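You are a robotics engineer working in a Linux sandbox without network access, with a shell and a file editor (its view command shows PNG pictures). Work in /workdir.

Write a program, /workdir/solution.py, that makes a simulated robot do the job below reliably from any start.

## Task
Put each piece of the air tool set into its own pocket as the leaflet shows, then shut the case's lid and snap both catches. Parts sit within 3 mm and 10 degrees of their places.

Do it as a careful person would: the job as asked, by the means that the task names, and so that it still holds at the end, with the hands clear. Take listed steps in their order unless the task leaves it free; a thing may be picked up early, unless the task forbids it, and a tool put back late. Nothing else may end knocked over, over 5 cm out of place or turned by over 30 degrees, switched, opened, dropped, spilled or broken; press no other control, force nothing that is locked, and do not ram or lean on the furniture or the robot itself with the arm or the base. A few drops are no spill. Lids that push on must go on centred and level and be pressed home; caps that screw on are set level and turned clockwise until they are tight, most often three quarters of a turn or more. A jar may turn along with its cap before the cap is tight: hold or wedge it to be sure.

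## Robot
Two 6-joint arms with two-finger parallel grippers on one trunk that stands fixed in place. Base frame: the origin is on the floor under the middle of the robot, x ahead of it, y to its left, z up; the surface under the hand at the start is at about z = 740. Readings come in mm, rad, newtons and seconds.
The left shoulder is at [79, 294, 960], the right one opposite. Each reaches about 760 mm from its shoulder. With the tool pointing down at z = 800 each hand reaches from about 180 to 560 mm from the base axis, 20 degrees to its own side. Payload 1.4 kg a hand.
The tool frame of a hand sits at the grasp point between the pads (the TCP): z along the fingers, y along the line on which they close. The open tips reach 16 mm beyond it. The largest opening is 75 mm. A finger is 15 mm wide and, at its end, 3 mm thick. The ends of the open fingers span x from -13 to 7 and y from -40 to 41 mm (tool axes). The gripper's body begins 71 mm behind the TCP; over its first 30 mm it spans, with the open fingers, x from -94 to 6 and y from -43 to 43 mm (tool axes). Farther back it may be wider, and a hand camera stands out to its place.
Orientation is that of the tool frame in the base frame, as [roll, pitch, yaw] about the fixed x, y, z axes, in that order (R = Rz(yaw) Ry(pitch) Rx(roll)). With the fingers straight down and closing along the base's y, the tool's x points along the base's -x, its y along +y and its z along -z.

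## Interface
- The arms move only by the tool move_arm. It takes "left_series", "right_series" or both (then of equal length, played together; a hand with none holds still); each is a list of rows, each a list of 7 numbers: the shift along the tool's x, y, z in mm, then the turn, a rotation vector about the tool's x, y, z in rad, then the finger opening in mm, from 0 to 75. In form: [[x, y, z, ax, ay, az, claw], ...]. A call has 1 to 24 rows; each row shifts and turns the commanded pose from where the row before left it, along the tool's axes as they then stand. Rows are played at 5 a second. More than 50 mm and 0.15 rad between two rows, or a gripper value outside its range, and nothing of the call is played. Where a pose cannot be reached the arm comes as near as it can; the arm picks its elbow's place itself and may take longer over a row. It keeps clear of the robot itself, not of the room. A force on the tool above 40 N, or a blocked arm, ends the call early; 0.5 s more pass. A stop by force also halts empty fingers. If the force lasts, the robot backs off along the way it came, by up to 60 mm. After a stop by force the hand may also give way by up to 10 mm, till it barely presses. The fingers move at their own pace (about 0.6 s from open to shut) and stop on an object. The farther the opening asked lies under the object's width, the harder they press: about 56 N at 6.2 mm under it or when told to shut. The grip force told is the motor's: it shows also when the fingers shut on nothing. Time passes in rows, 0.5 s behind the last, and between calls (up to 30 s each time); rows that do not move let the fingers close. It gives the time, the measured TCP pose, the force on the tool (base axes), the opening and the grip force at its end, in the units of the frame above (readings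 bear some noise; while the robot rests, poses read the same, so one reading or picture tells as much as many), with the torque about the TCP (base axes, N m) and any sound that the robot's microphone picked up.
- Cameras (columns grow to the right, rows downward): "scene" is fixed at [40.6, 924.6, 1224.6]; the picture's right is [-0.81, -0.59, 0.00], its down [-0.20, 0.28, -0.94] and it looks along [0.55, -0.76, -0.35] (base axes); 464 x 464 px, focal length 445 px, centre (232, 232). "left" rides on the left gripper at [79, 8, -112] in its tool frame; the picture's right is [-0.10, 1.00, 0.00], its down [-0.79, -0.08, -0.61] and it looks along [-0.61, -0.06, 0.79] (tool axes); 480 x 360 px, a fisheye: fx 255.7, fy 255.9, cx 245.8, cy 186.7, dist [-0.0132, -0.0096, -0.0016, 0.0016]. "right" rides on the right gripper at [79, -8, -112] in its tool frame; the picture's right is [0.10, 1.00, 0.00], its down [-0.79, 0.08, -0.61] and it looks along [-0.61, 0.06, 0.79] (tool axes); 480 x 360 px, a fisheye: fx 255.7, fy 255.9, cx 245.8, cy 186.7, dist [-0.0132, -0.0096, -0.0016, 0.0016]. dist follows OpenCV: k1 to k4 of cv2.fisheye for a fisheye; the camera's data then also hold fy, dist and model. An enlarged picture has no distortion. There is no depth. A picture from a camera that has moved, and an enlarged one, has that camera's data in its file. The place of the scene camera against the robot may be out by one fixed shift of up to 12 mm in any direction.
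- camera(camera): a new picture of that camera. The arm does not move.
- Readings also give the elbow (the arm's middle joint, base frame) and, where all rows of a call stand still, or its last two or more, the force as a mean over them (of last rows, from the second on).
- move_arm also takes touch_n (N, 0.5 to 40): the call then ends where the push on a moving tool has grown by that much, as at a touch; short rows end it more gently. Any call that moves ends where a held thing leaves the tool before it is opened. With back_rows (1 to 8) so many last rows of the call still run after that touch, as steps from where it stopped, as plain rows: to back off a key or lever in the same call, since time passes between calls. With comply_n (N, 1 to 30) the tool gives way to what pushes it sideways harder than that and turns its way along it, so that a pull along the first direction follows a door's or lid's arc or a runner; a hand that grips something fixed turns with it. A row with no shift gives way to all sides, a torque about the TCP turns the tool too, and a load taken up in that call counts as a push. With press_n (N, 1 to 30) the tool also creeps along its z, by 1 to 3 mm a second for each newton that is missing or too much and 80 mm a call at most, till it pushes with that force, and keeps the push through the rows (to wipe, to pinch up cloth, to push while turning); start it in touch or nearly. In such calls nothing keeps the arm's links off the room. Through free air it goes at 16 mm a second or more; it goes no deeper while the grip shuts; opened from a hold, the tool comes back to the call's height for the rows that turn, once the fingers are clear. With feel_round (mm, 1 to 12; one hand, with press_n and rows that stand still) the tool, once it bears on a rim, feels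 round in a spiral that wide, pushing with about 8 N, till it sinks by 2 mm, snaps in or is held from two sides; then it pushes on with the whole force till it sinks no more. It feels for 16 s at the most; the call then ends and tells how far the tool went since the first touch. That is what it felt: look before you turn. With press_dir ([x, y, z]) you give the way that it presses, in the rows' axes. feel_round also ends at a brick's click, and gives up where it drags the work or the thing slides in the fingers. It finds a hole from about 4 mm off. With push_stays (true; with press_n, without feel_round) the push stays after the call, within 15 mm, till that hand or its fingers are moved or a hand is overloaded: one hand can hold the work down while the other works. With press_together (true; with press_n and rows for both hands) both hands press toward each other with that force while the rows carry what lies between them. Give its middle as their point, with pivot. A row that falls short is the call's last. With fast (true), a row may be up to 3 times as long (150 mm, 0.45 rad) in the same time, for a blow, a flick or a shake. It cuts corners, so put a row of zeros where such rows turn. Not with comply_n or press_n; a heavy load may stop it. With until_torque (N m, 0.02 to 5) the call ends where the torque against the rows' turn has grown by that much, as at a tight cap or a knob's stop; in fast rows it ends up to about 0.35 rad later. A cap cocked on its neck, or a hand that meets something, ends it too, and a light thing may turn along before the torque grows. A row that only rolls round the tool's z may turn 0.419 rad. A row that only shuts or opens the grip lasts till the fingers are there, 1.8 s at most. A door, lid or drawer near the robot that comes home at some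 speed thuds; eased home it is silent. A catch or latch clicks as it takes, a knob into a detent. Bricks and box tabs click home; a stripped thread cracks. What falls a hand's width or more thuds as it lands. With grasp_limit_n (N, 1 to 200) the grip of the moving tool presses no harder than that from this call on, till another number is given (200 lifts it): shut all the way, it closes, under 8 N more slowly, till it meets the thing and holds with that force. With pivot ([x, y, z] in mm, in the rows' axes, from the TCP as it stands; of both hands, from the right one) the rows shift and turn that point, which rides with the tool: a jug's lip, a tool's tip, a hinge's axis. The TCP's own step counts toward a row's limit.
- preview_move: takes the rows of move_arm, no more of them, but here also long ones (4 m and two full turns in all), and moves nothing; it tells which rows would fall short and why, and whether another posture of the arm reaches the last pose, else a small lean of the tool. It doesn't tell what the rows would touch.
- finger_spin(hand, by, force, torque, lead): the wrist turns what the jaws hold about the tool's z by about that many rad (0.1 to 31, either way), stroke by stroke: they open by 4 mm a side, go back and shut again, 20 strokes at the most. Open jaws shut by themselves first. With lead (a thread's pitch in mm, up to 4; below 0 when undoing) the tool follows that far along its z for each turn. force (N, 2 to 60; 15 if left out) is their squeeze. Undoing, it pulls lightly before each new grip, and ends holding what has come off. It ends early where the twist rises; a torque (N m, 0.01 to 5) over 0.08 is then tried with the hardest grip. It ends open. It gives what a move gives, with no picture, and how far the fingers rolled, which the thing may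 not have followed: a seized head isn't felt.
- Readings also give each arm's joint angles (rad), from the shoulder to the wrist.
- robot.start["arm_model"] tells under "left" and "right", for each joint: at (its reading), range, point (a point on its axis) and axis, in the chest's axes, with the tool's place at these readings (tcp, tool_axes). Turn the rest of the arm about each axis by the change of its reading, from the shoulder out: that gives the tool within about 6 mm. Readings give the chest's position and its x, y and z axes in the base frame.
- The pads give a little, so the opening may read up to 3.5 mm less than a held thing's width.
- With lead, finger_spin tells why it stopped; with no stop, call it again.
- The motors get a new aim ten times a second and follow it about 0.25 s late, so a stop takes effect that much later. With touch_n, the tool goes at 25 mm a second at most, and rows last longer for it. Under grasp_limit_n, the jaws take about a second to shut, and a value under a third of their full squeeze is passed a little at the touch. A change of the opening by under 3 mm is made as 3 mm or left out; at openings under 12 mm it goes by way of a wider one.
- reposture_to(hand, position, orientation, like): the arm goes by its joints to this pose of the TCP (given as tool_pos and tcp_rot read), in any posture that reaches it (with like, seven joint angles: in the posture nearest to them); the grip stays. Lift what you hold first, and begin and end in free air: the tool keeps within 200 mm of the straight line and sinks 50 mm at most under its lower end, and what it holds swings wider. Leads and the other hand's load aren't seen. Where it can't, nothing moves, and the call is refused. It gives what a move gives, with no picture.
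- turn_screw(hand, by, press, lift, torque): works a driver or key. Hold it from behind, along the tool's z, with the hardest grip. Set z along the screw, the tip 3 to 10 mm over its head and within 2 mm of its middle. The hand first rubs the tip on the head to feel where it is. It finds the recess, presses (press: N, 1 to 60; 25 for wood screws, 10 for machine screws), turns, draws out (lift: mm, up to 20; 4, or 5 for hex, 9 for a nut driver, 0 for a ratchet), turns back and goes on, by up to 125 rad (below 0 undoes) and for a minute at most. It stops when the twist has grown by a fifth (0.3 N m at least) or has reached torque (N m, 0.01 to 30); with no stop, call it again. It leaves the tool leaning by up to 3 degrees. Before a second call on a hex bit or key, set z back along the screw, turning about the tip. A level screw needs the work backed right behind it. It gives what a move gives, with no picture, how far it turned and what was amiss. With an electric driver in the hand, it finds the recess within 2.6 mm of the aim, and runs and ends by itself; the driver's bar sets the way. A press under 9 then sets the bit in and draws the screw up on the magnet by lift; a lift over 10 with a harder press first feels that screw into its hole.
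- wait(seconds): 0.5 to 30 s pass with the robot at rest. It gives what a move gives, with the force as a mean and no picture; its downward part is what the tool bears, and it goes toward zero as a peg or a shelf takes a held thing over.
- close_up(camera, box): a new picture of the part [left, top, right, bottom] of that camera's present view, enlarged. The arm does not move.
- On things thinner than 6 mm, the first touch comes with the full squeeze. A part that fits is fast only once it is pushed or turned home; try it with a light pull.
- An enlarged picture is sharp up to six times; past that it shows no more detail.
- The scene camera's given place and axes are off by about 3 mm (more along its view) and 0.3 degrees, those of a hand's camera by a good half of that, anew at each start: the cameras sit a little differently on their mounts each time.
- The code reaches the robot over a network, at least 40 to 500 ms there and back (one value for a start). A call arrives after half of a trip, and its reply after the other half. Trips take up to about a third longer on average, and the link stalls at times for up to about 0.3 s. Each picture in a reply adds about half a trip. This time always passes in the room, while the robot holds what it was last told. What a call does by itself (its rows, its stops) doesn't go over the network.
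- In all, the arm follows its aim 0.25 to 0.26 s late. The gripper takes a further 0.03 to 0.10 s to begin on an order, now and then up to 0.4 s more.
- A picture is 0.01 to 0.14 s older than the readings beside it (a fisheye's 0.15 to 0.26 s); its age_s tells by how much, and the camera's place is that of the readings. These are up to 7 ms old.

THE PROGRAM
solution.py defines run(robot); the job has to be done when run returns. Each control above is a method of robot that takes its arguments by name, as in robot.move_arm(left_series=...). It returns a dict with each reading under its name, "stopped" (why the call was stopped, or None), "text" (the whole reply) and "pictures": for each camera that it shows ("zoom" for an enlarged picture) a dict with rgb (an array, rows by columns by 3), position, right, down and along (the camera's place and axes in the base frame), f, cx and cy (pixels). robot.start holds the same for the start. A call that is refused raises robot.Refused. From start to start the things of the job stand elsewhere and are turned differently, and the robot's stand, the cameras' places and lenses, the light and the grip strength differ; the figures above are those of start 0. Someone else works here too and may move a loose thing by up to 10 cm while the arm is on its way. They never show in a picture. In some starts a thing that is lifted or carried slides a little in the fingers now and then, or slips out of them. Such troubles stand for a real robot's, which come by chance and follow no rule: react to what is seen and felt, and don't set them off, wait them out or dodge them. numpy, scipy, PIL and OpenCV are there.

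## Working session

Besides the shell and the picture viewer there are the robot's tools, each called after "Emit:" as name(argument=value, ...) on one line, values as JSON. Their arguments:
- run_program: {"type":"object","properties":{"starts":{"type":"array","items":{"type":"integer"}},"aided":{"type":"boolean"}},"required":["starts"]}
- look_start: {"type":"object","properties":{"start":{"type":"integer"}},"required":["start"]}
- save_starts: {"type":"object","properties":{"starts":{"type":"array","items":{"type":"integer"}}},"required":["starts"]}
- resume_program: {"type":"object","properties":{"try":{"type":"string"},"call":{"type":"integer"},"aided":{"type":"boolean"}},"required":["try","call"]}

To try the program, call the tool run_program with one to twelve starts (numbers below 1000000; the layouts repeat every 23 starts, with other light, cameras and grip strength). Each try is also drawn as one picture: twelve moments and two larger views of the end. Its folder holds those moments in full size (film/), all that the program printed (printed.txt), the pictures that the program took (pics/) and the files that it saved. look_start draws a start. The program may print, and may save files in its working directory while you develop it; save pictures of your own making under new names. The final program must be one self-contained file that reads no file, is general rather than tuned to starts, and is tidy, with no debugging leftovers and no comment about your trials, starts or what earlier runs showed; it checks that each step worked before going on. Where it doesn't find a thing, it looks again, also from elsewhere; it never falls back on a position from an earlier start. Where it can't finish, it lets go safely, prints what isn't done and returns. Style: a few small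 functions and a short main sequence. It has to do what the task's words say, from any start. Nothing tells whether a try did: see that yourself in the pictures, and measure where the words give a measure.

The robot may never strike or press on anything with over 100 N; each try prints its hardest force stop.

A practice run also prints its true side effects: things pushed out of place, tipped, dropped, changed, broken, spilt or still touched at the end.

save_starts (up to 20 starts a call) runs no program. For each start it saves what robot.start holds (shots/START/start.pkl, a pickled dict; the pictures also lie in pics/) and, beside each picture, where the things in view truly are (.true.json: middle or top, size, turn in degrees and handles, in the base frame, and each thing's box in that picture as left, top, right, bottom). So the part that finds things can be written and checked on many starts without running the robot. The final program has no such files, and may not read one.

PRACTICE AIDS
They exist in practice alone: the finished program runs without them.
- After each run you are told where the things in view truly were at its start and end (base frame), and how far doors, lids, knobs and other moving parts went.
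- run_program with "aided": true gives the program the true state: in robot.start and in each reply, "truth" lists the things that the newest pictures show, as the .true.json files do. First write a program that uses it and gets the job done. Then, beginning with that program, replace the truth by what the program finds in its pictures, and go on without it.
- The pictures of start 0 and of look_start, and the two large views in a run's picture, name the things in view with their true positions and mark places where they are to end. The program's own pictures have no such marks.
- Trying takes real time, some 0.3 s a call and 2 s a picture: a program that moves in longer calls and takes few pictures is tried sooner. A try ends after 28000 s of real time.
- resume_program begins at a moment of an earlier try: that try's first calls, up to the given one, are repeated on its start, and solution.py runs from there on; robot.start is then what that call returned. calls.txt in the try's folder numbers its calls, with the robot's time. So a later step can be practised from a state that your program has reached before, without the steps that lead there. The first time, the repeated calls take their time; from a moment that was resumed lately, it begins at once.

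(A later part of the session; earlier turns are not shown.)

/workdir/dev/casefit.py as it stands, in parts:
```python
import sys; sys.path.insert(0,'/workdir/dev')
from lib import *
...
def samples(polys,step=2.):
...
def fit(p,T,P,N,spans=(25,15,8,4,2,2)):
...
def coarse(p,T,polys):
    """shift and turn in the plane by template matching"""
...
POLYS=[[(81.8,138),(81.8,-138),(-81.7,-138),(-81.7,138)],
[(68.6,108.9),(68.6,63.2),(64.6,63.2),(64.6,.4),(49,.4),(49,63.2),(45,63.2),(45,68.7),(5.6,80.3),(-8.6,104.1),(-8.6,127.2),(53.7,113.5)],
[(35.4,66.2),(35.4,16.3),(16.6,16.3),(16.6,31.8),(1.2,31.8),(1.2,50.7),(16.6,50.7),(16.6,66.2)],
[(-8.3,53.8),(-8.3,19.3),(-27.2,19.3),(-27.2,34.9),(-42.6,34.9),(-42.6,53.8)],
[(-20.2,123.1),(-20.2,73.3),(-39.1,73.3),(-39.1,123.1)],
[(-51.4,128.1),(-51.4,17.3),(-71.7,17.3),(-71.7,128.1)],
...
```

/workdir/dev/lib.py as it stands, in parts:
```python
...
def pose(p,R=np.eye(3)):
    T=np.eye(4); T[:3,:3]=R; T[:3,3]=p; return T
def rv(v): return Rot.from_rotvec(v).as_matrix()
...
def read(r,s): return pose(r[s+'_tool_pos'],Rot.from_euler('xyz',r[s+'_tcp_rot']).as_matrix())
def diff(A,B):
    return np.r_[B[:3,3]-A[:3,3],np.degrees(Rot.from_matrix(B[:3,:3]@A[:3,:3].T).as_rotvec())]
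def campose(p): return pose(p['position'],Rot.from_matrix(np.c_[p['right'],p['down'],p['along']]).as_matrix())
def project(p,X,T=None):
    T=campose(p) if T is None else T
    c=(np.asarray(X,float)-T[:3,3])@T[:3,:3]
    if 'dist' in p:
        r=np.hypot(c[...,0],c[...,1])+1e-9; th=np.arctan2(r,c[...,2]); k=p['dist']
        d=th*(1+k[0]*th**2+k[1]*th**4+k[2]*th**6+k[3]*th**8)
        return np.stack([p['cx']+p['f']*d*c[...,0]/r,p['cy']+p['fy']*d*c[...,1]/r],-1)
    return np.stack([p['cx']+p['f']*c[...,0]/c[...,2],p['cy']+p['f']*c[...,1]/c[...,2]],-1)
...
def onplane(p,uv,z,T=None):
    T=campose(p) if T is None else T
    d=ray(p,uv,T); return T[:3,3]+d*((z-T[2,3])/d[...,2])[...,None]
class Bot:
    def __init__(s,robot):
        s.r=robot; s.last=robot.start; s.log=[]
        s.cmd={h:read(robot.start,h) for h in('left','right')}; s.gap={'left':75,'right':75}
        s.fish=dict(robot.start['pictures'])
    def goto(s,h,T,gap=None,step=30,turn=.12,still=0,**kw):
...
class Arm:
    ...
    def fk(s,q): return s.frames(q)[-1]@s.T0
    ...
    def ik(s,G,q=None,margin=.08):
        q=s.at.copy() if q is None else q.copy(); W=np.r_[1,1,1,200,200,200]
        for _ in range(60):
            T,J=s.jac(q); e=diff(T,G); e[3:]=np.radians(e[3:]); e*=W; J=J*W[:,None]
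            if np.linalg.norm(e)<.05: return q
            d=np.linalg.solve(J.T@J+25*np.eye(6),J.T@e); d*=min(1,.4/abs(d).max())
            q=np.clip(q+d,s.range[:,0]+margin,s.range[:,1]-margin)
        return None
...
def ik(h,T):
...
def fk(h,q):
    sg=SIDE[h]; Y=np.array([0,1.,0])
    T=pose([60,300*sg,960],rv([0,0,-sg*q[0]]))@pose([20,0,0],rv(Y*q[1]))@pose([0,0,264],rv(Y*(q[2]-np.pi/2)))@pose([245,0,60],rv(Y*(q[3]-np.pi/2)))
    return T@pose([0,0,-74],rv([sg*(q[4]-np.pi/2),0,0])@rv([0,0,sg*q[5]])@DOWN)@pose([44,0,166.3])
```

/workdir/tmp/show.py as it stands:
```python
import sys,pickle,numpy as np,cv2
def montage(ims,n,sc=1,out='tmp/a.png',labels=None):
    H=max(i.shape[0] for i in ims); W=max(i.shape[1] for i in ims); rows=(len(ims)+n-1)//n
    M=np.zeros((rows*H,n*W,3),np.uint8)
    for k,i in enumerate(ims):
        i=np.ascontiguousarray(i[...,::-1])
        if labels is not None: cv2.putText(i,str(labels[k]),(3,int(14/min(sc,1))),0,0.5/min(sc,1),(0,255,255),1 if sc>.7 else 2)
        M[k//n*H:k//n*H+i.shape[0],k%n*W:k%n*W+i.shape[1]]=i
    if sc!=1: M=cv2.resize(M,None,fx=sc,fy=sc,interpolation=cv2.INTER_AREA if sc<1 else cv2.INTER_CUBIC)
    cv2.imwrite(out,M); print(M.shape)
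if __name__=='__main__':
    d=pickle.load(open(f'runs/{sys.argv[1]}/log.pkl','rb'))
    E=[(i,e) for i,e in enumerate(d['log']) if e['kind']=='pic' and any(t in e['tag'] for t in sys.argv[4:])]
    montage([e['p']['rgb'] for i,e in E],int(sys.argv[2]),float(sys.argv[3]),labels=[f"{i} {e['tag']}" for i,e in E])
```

View /workdir/tmp/a.png

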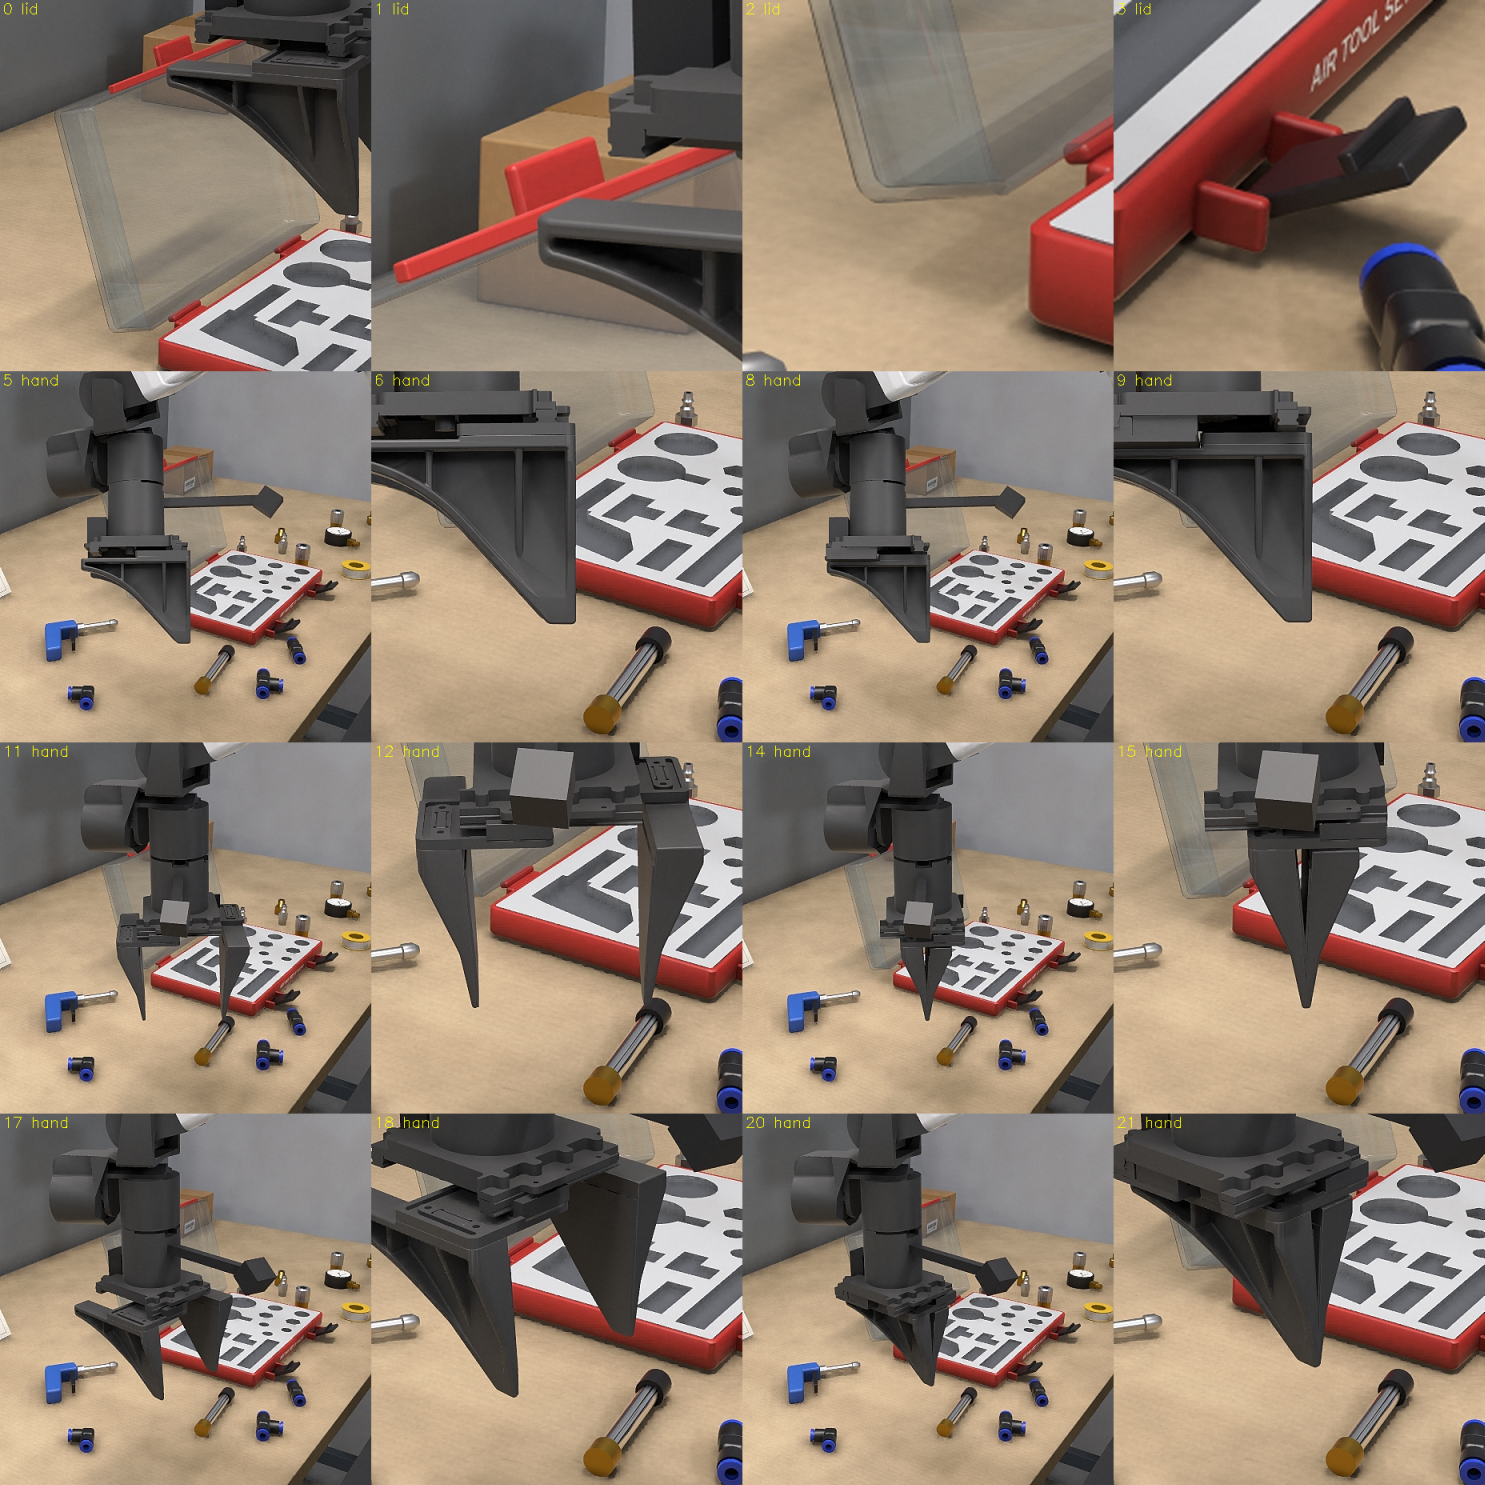

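```bash
cd /workdir; python3 tmp/show.py 007_start0 8 0.42 fingers gun chuck tee elbow straight; cp tmp/a.png tmp/b.png;  python3 tmp/show.py 007_start0 8 0.42 gauge tape coupler reducer nipple
```

```text
(1008, 1613, 3)
(806, 1613, 3)
```

View /workdir/tmp/b.png

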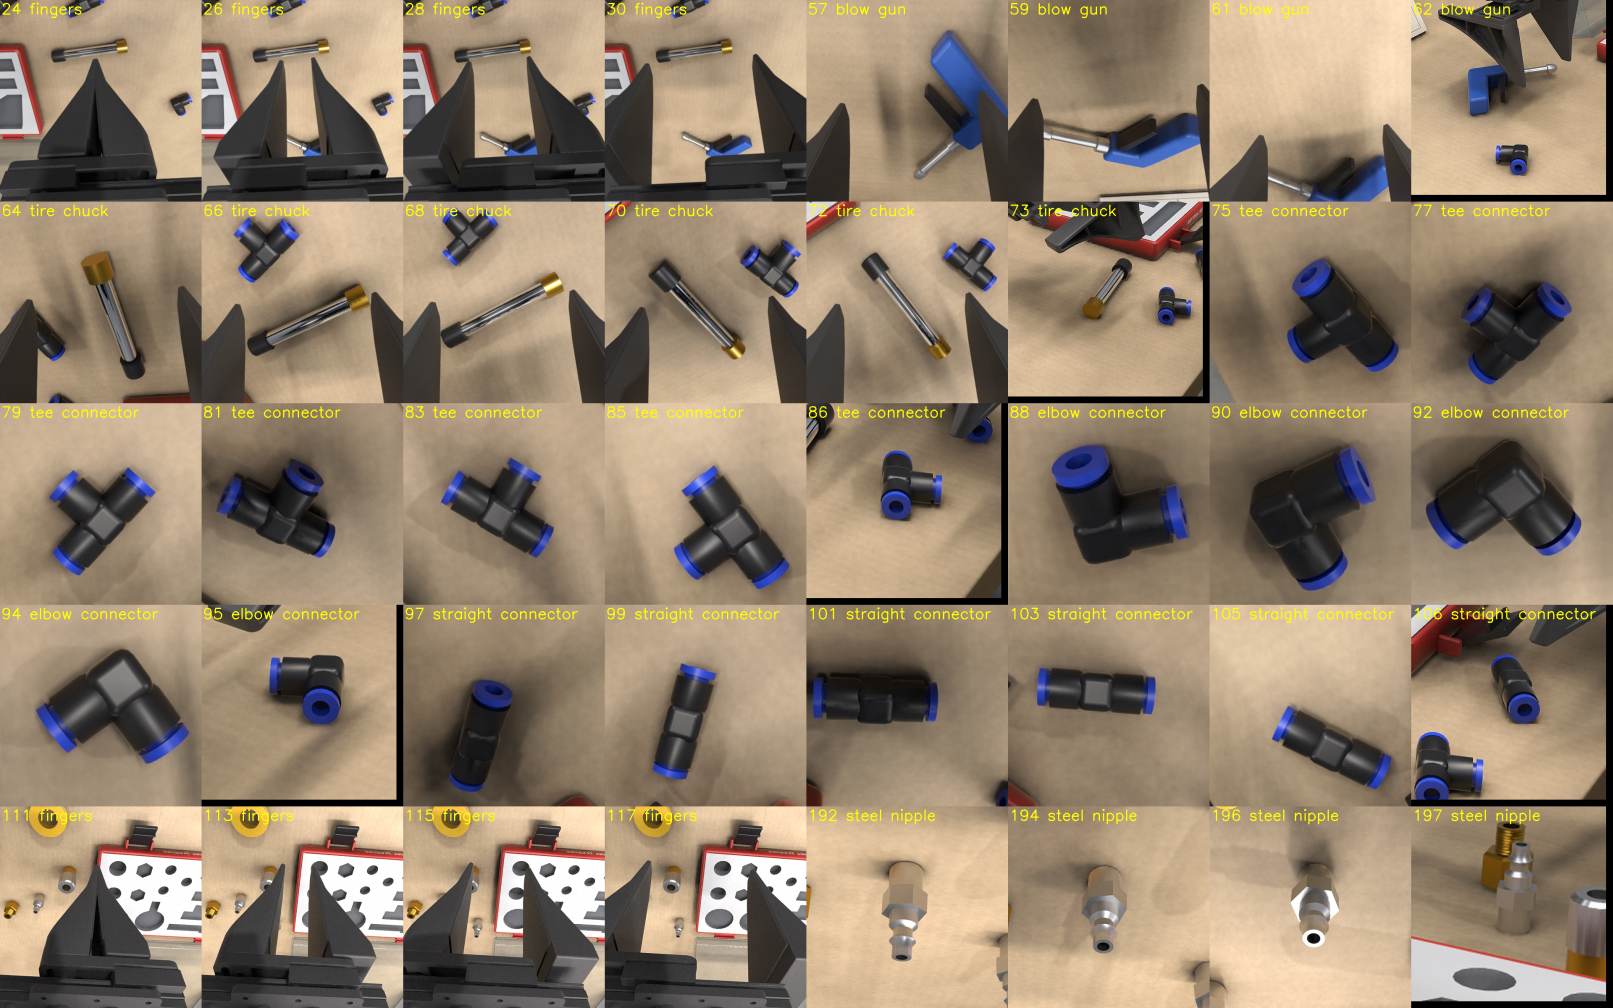

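View /workdir/tmp/a.png

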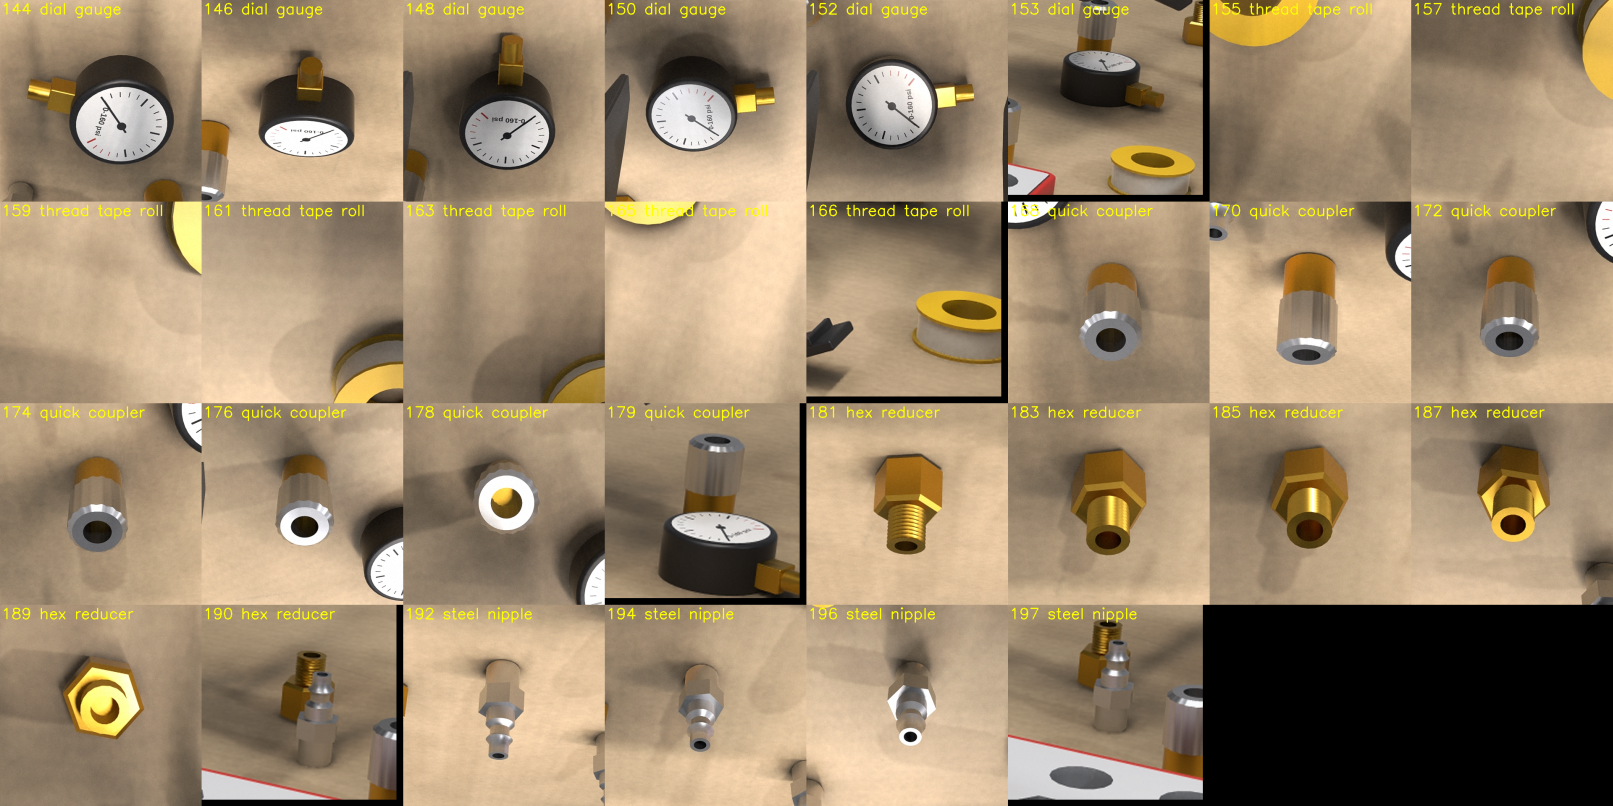

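```bash
cd /workdir; cat > dev/calib.py <<'E'
import sys; sys.path.insert(0,'/workdir/dev')
from casefit import *
def grav(q):
    a2=q[1]; a4=q[1]+q[2]-np.pi/2; a5=a4+q[3]-np.pi/2
    t5=-np.sin(a5)*.13*1.2; t4=t5+(.245*np.cos(a4)+.06*np.sin(a4))*1.9; t2=t4+.264*np.sin(a2)*3.2
    return np.array([0,t2,t4,t5,np.sin(q[4]-np.pi/2)*.08,0])*.98
G0=np.array([0,.7,.5,6,-4,0]); B0=np.array([-.155,-.05,0,-.03,-.05,-.05])
def tool(h,x,e):
    qr=ik(h,read(e['r'],h)); lag=ik(h,e['cmd'])-qr
    return fk(h,qr+np.radians(x[:6]+(G0+x[18:24])*grav(qr)+(B0+x[24:30])*np.tanh(lag/.002)))
def calibrate(run,c):
    d=pickle.load(open(f'/workdir/runs/{run}/log.pkl','rb')); P,N,I=samples(POLYS); X={}
    for h in('left','right'):
        E=[e for e in d['log'] if e['kind']=='pic' and e['h']==h and e['tag']=='case']
        mount=np.linalg.inv(read(d['start'],h))@campose(d['start']['pictures'][h])
        for e in E:
            T0=pose(-np.array(c))@campose(e['p']); T,e['fr'],med,_=fit(e['p'],coarse(e['p'],T0,POLYS),P,N,(10,6,4,2,2)); e['cam']=pose(c)@T
        E=[e for e in E if e['fr']>.55]
        def res(x):
            out=[diff(pose(x[12:15])@tool(h,x,e)@mount@pose(x[6:9],rv(np.radians(x[9:12])))@np.linalg.inv(mount),e['cam']@np.linalg.inv(mount))*[2,2,2,8,8,8] for e in E]
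            return np.r_[np.ravel(out),x/np.r_[[2]*6,1.7,1.7,3,.2,.2,.2,.6,.6,.6,1,1,1,[.5]*6,[.03]*6]]
        s=least_squares(res,np.zeros(30)); x=s.x; print(h,len(E),x[:15].round(2),np.std(s.fun[:-30]).round(2))
        for e in d['log']:
            if e['kind']=='pic' and e['h']==h:
                e['tool']=pose(x[12:15])@tool(h,x,e); e['C']=e['tool']@mount@pose(x[6:9],rv(np.radians(x[9:12])))
            elif e['kind']=='pic' and e['h']=='scene':
                e['C']=campose(e['p'])
        X[h]=x
    d['X']=X
    pickle.dump(d,open(f'/workdir/runs/{run}/cal.pkl','wb')); return d
def plane_view(e,F,ur,vr,res=4,C=None,grid=10):
    """picture resampled on the plane of frame F's x (right) and y (up)"""
    u=np.arange(*ur,1/res); v=np.arange(vr[1],vr[0],-1/res)
    G=u[None,:,None]*F[:3,0]+v[:,None,None]*F[:3,1]+F[:3,3]
    uv=(project(e['p'],G,e['C'] if C is None else C)-.5).astype(np.float32); o=cv2.remap(e['p']['rgb'],uv[...,0],uv[...,1],cv2.INTER_CUBIC); g=o.copy()
    for a in range(int(np.ceil(ur[0]/grid))*grid,ur[1],grid):
        x=int(round((a-ur[0])*res)); cv2.line(g,(x,0),(x,9999),(0,255,0) if a else (255,0,0),1)
    for a in range(int(np.ceil(vr[0]/grid))*grid,vr[1],grid):
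        y=int(round((vr[1]-a)*res)); cv2.line(g,(0,y),(9999,y),(0,255,0) if a else (255,0,0),1)
    o=cv2.addWeighted(o,.7,g,.3,0); st=grid*max(1,int(np.ceil(32/(grid*res))))
    for a in range(int(np.ceil(ur[0]/st))*st,ur[1],st): cv2.putText(o,str(a),(int((a-ur[0])*res)-8,o.shape[0]-3),0,.35,(255,255,0),1)
    for a in range(int(np.ceil(vr[0]/st))*st,vr[1],st): cv2.putText(o,str(a),(1,int((vr[1]-a)*res)+4),0,.35,(255,255,0),1)
    return o
if __name__=='__main__': calibrate(sys.argv[1],[float(v) for v in sys.argv[2:5]])
E
python3 dev/calib.py 007_start0 451 -50 764
cat > tmp/t.py <<'E'
import sys; sys.path.insert(0,'dev'); sys.path.insert(0,'tmp')
from calib import *; from show import montage
d=pickle.load(open('runs/007_start0/cal.pkl','rb')); L=d['log']
# scene camera from the case
P,N,I=samples(POLYS); e=L[5]; T0=pose([-451,50,-764])@e['C']
T,fr,med,_=fit(e['p'],T0,P,N,(14,8,4,2,2)); print(fr,diff(T0,T).round(1)); 
uv0=project(e['p'],P,T); 
s=least_squares(lambda x:(project(e['p'],P,pose(x)@T0)-uv0).ravel(),np.zeros(3)); print(s.x); C=pose(s.x)@e['C']
ims=[]
for i,ax,off,ur,vr,res in((8,0,-4,(-140,110),(-30,290),2.4),(9,0,-2,(-70,30),(-25,85),7),(11,1,6,(-110,110),(-30,290),2.4),(15,1,6,(-50,50),(-25,85),7)):
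    e=L[i]; Tt=pose(d['X']['left'][12:15])@tool('left',d['X']['left'],dict(r=e['r'],cmd=L[i-1]['cmd'] if L[i-1]['kind']=='move' else L[i-2]['cmd']))
    F=Tt@(pose([0,off,0],np.array([[1,0,0],[0,0,1],[0,-1,0]])) if ax==0 else pose([off,0,0],np.array([[0,0,-1],[1,0,0],[0,-1,0]])))
    ims.append(plane_view(e,F,ur,vr,res,C))
montage(ims,2)
pickle.dump(C,open('tmp/sceneC.pkl','wb'))
E
python3 tmp/t.py
```

```text
left 12 [-1.35  1.15 -0.86  2.95 -1.61  2.3  -0.11  0.23  3.66 -0.16 -0.13 -0.13
  4.31  0.98  0.25] 1.61
right 12 [-0.07 -1.14  0.37 -0.18 -0.31  0.46  0.71  0.26 -3.18 -0.27 -0.02 -0.04
 -0.72 -0.39 -0.22] 0.88
0.8822152886115444 [  0.8  -2.  -11.5  -0.   -0.1  -0.1]
[ -0.49046524  -2.16139712 -10.07169013]
(1540, 1400, 3)
```

View /workdir/tmp/a.png

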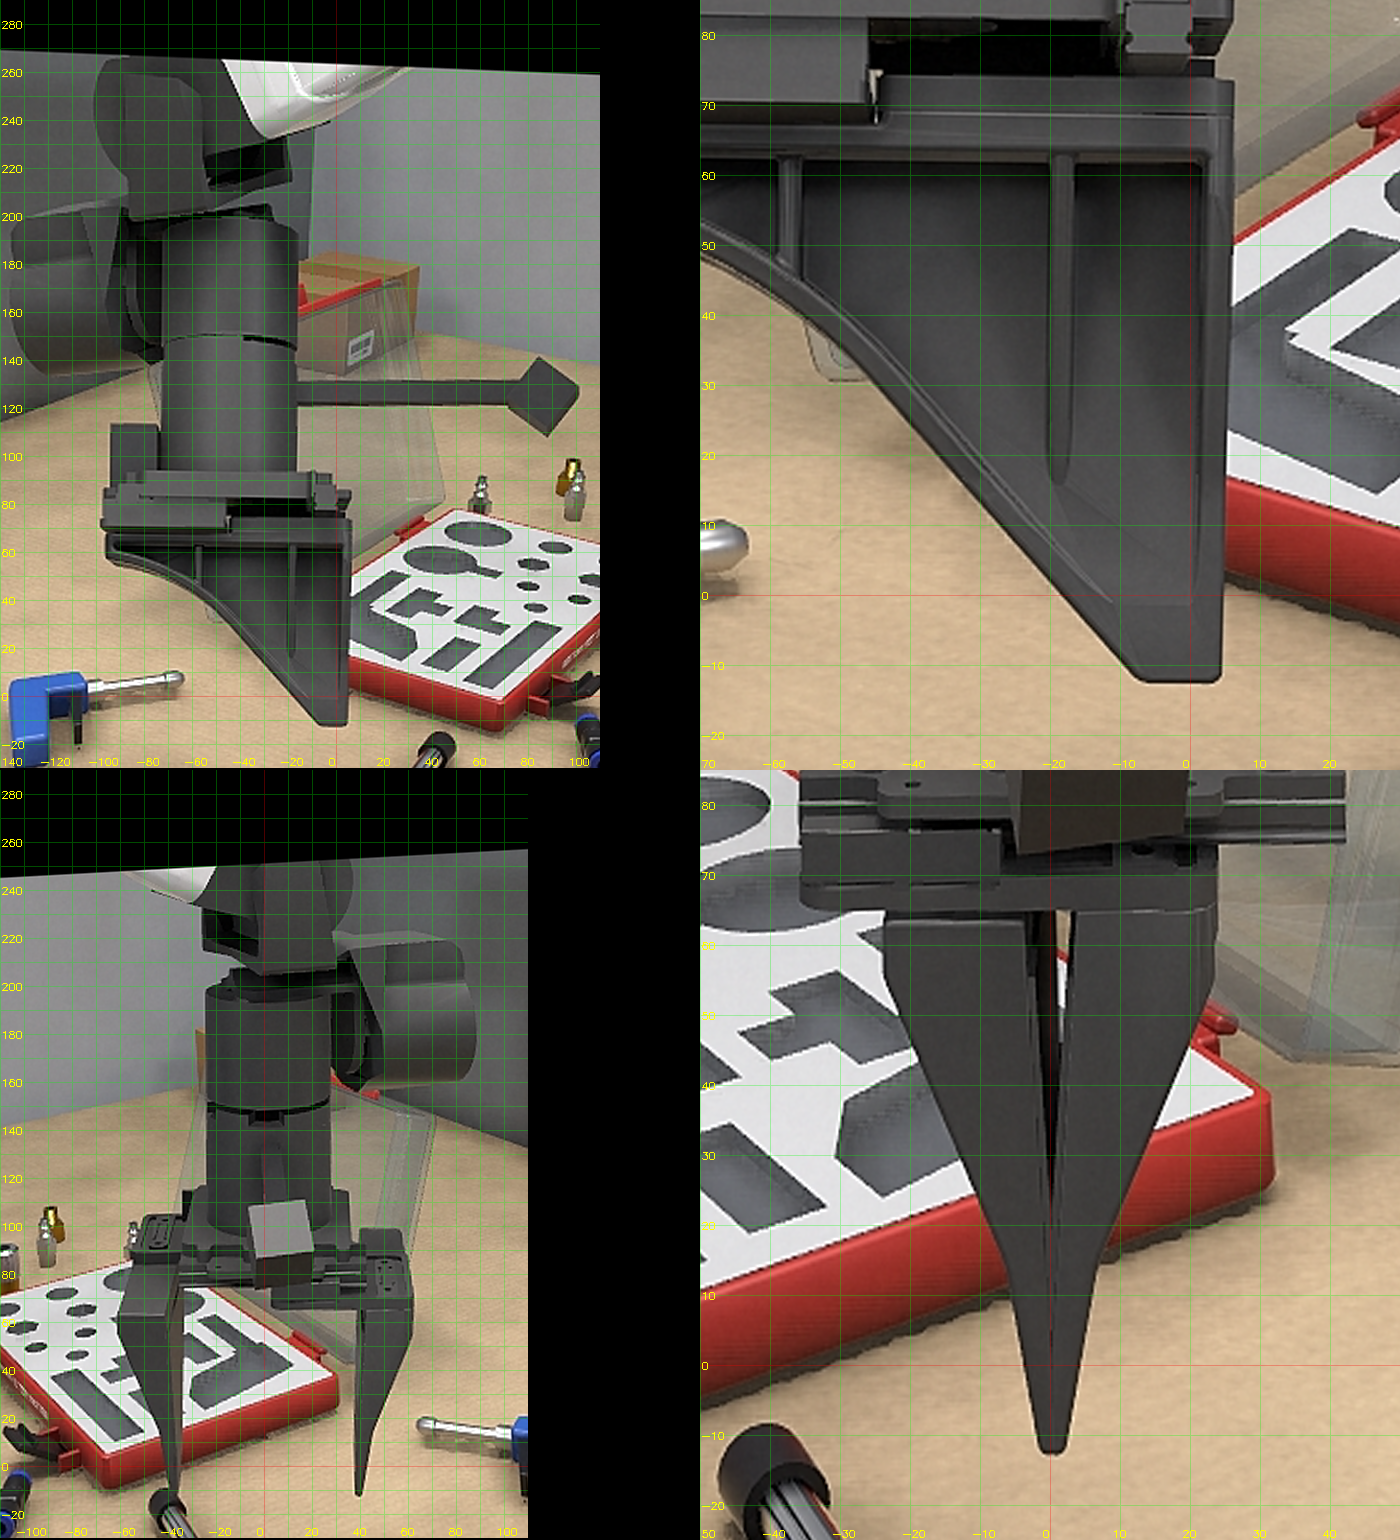

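```bash
cd /workdir; cat > tmp/t.py <<'E'
import sys; sys.path.insert(0,'dev'); sys.path.insert(0,'tmp')
from calib import *; from show import montage
d=pickle.load(open('runs/007_start0/cal.pkl','rb')); L=d['log']
C=pickle.load(open('tmp/sceneC.pkl','rb'))
u=np.array([.309,0,.951]); v=np.array([.951,0,-.309]); Y=np.array([0,1.,0]); X=np.array([1.,0,0]); Z=np.array([0,0,1.])
ims=[plane_view(L[0],pose([545,92,764],np.c_[v,u,Y]),(-20,60),(-20,210),2.2,C),
plane_view(L[1],pose(np.array([545,-50,764])+v*13,np.c_[-Y,u,v]),(-70,50),(160,220),4,C,5),
plane_view(L[1],pose([545,-30,764],np.c_[v,u,Y]),(-10,50),(160,220),7,C,5),
plane_view(L[2],pose([545,92,764],np.c_[v,u,Y]),(-20,50),(-20,40),7,C,5),
plane_view(L[3],pose([360,35+15,749],np.c_[X,Z,Y]),(-45,20),(-15,40),7,C,5)]
e=[e for e in L if e['kind']=='pic' and e['tag']=='case' and e['h']=='left']
e=max(e,key=lambda e:e['C'][2,3]-abs(e['C'][0,3]-340)-abs(e['C'][1,3]-35))
ims.append(plane_view(e,pose([360,35,755],np.c_[X,Y,Z]),(-45,20),(-30,30),7,None,5)); print(e['C'][:3,3])
montage(ims,3)
E
python3 tmp/t.py
```

```text
[ 283.82085713   -9.76640692 1022.17950439]
(1012, 1470, 3)
```

View /workdir/tmp/a.png

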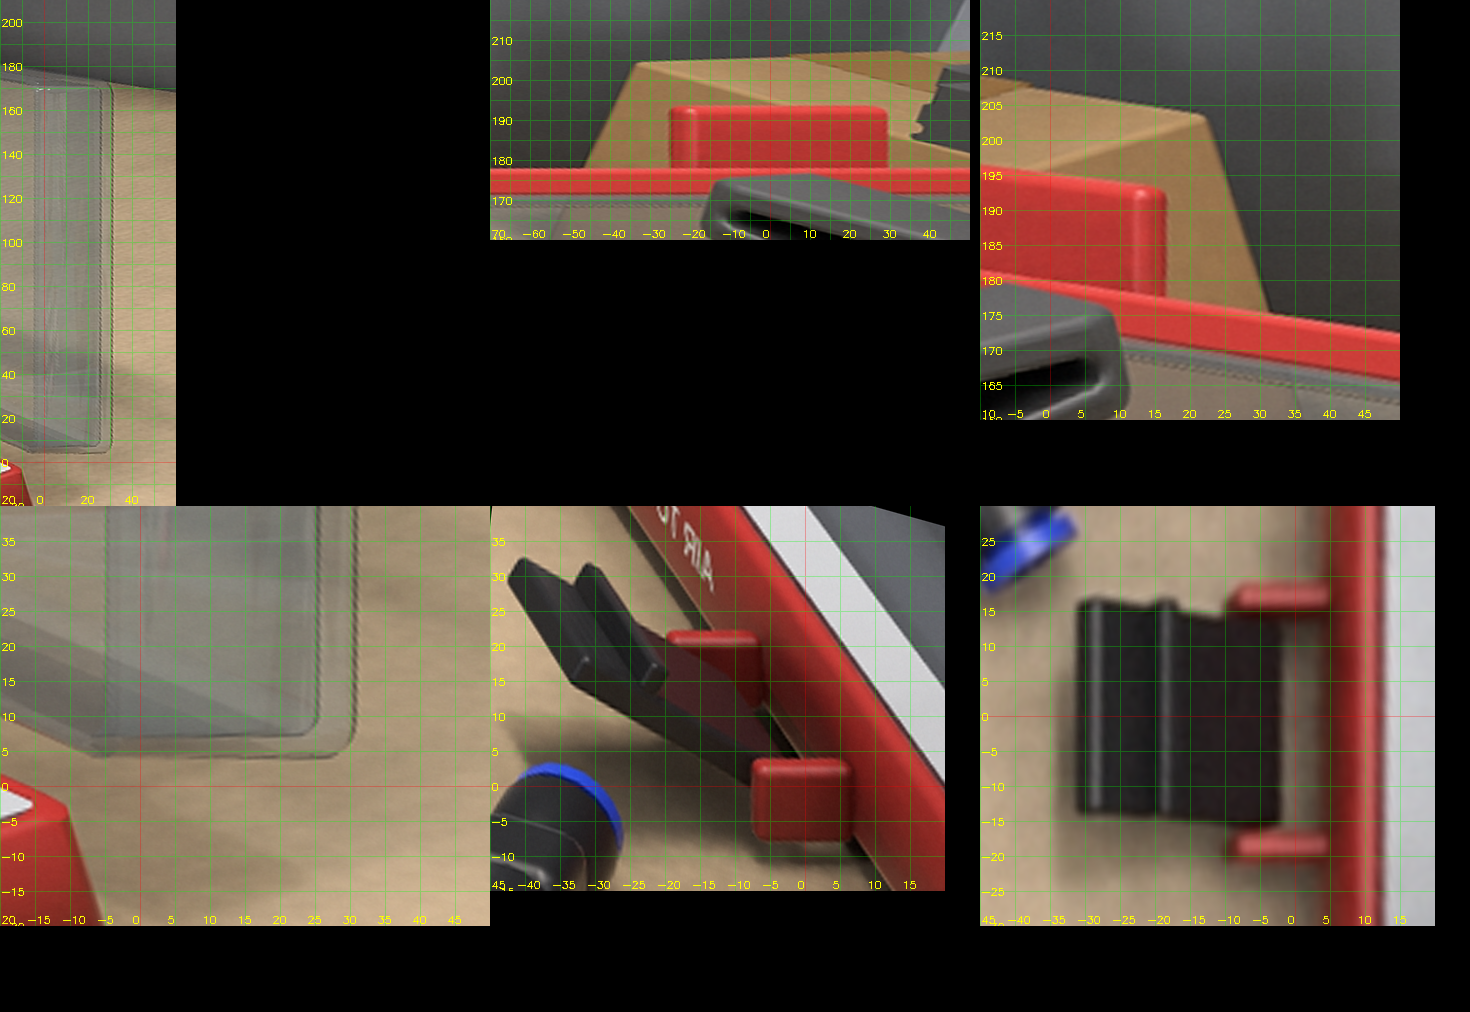

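```bash
cd /workdir; cat > tmp/t.py <<'E'
import sys; sys.path.insert(0,'dev'); sys.path.insert(0,'tmp')
from calib import *; from show import montage
d=pickle.load(open('runs/007_start0/cal.pkl','rb')); L=d['log']
C=pickle.load(open('tmp/sceneC.pkl','rb'))
def tr(i):
    e=L[i]; c=onplane(e['p'],[240,240],755,C if e['h']=='scene' else e['C'])
    return min([t for t in e['truth'] if t['name']==e['tag']],key=lambda t:np.linalg.norm(c-t['centre']))
def top(i,z,ur,vr,res,g=5):
    t=tr(i); return plane_view(L[i],pose([*t['centre'][:2],740+z],rv([0,0,np.radians(t['yaw'])])),ur,vr,res,C if L[i]['h']=='scene' else None,g)
def side(i,ur,vr,res,g=5):
    t=tr(i); Cc=C if L[i]['h']=='scene' else L[i]['C']; n=Cc[:3,3]-t['centre']; n[2]=0; n/=np.linalg.norm(n); print(i,np.degrees(np.arctan2(n[1],n[0]))-t['yaw'],Cc[:3,3]-t['centre'])
    return plane_view(L[i],pose([*t['centre'][:2],740],np.c_[np.cross([0,0,1],n),[0,0,1],n]),ur,vr,res,Cc,g)
ims=[top(57,22,(-70,70),(-48,48),3.5),top(62,22,(-70,70),(-48,48),3.5),top(72,9,(-60,60),(-20,20),4),top(79,8.4,(-30,30),(-22,22),8),top(94,8.4,(-30,30),(-22,22),8),top(152,24,(-42,42),(-42,32),4.6),
side(170,(-25,25),(-5,55),6),side(181,(-25,25),(-10,40),7),side(192,(-25,25),(-5,50),7),side(197,(-25,25),(-5,50),7),side(179,(-25,25),(-5,55),6),side(153,(-40,40),(-15,35),6)]
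montage(ims,3)
E
python3 tmp/t.py
```

```text
170 296.1668261639594 [-215.9484525    90.92353284  125.25314872]
181 289.8754602906831 [-233.7062439     8.66985119  125.49567491]
192 -190.5278010419026 [-233.5816655   -18.26923966  125.20993837]
197 94.87659677921802 [-436.89046524 1208.43860288  454.52830987]
179 244.90396442673284 [-397.89046524 1396.43860288  452.52830987]
153 211.26052540612386 [-361.89046524 1326.43860288  462.52830987]
(1540, 1470, 3)
```

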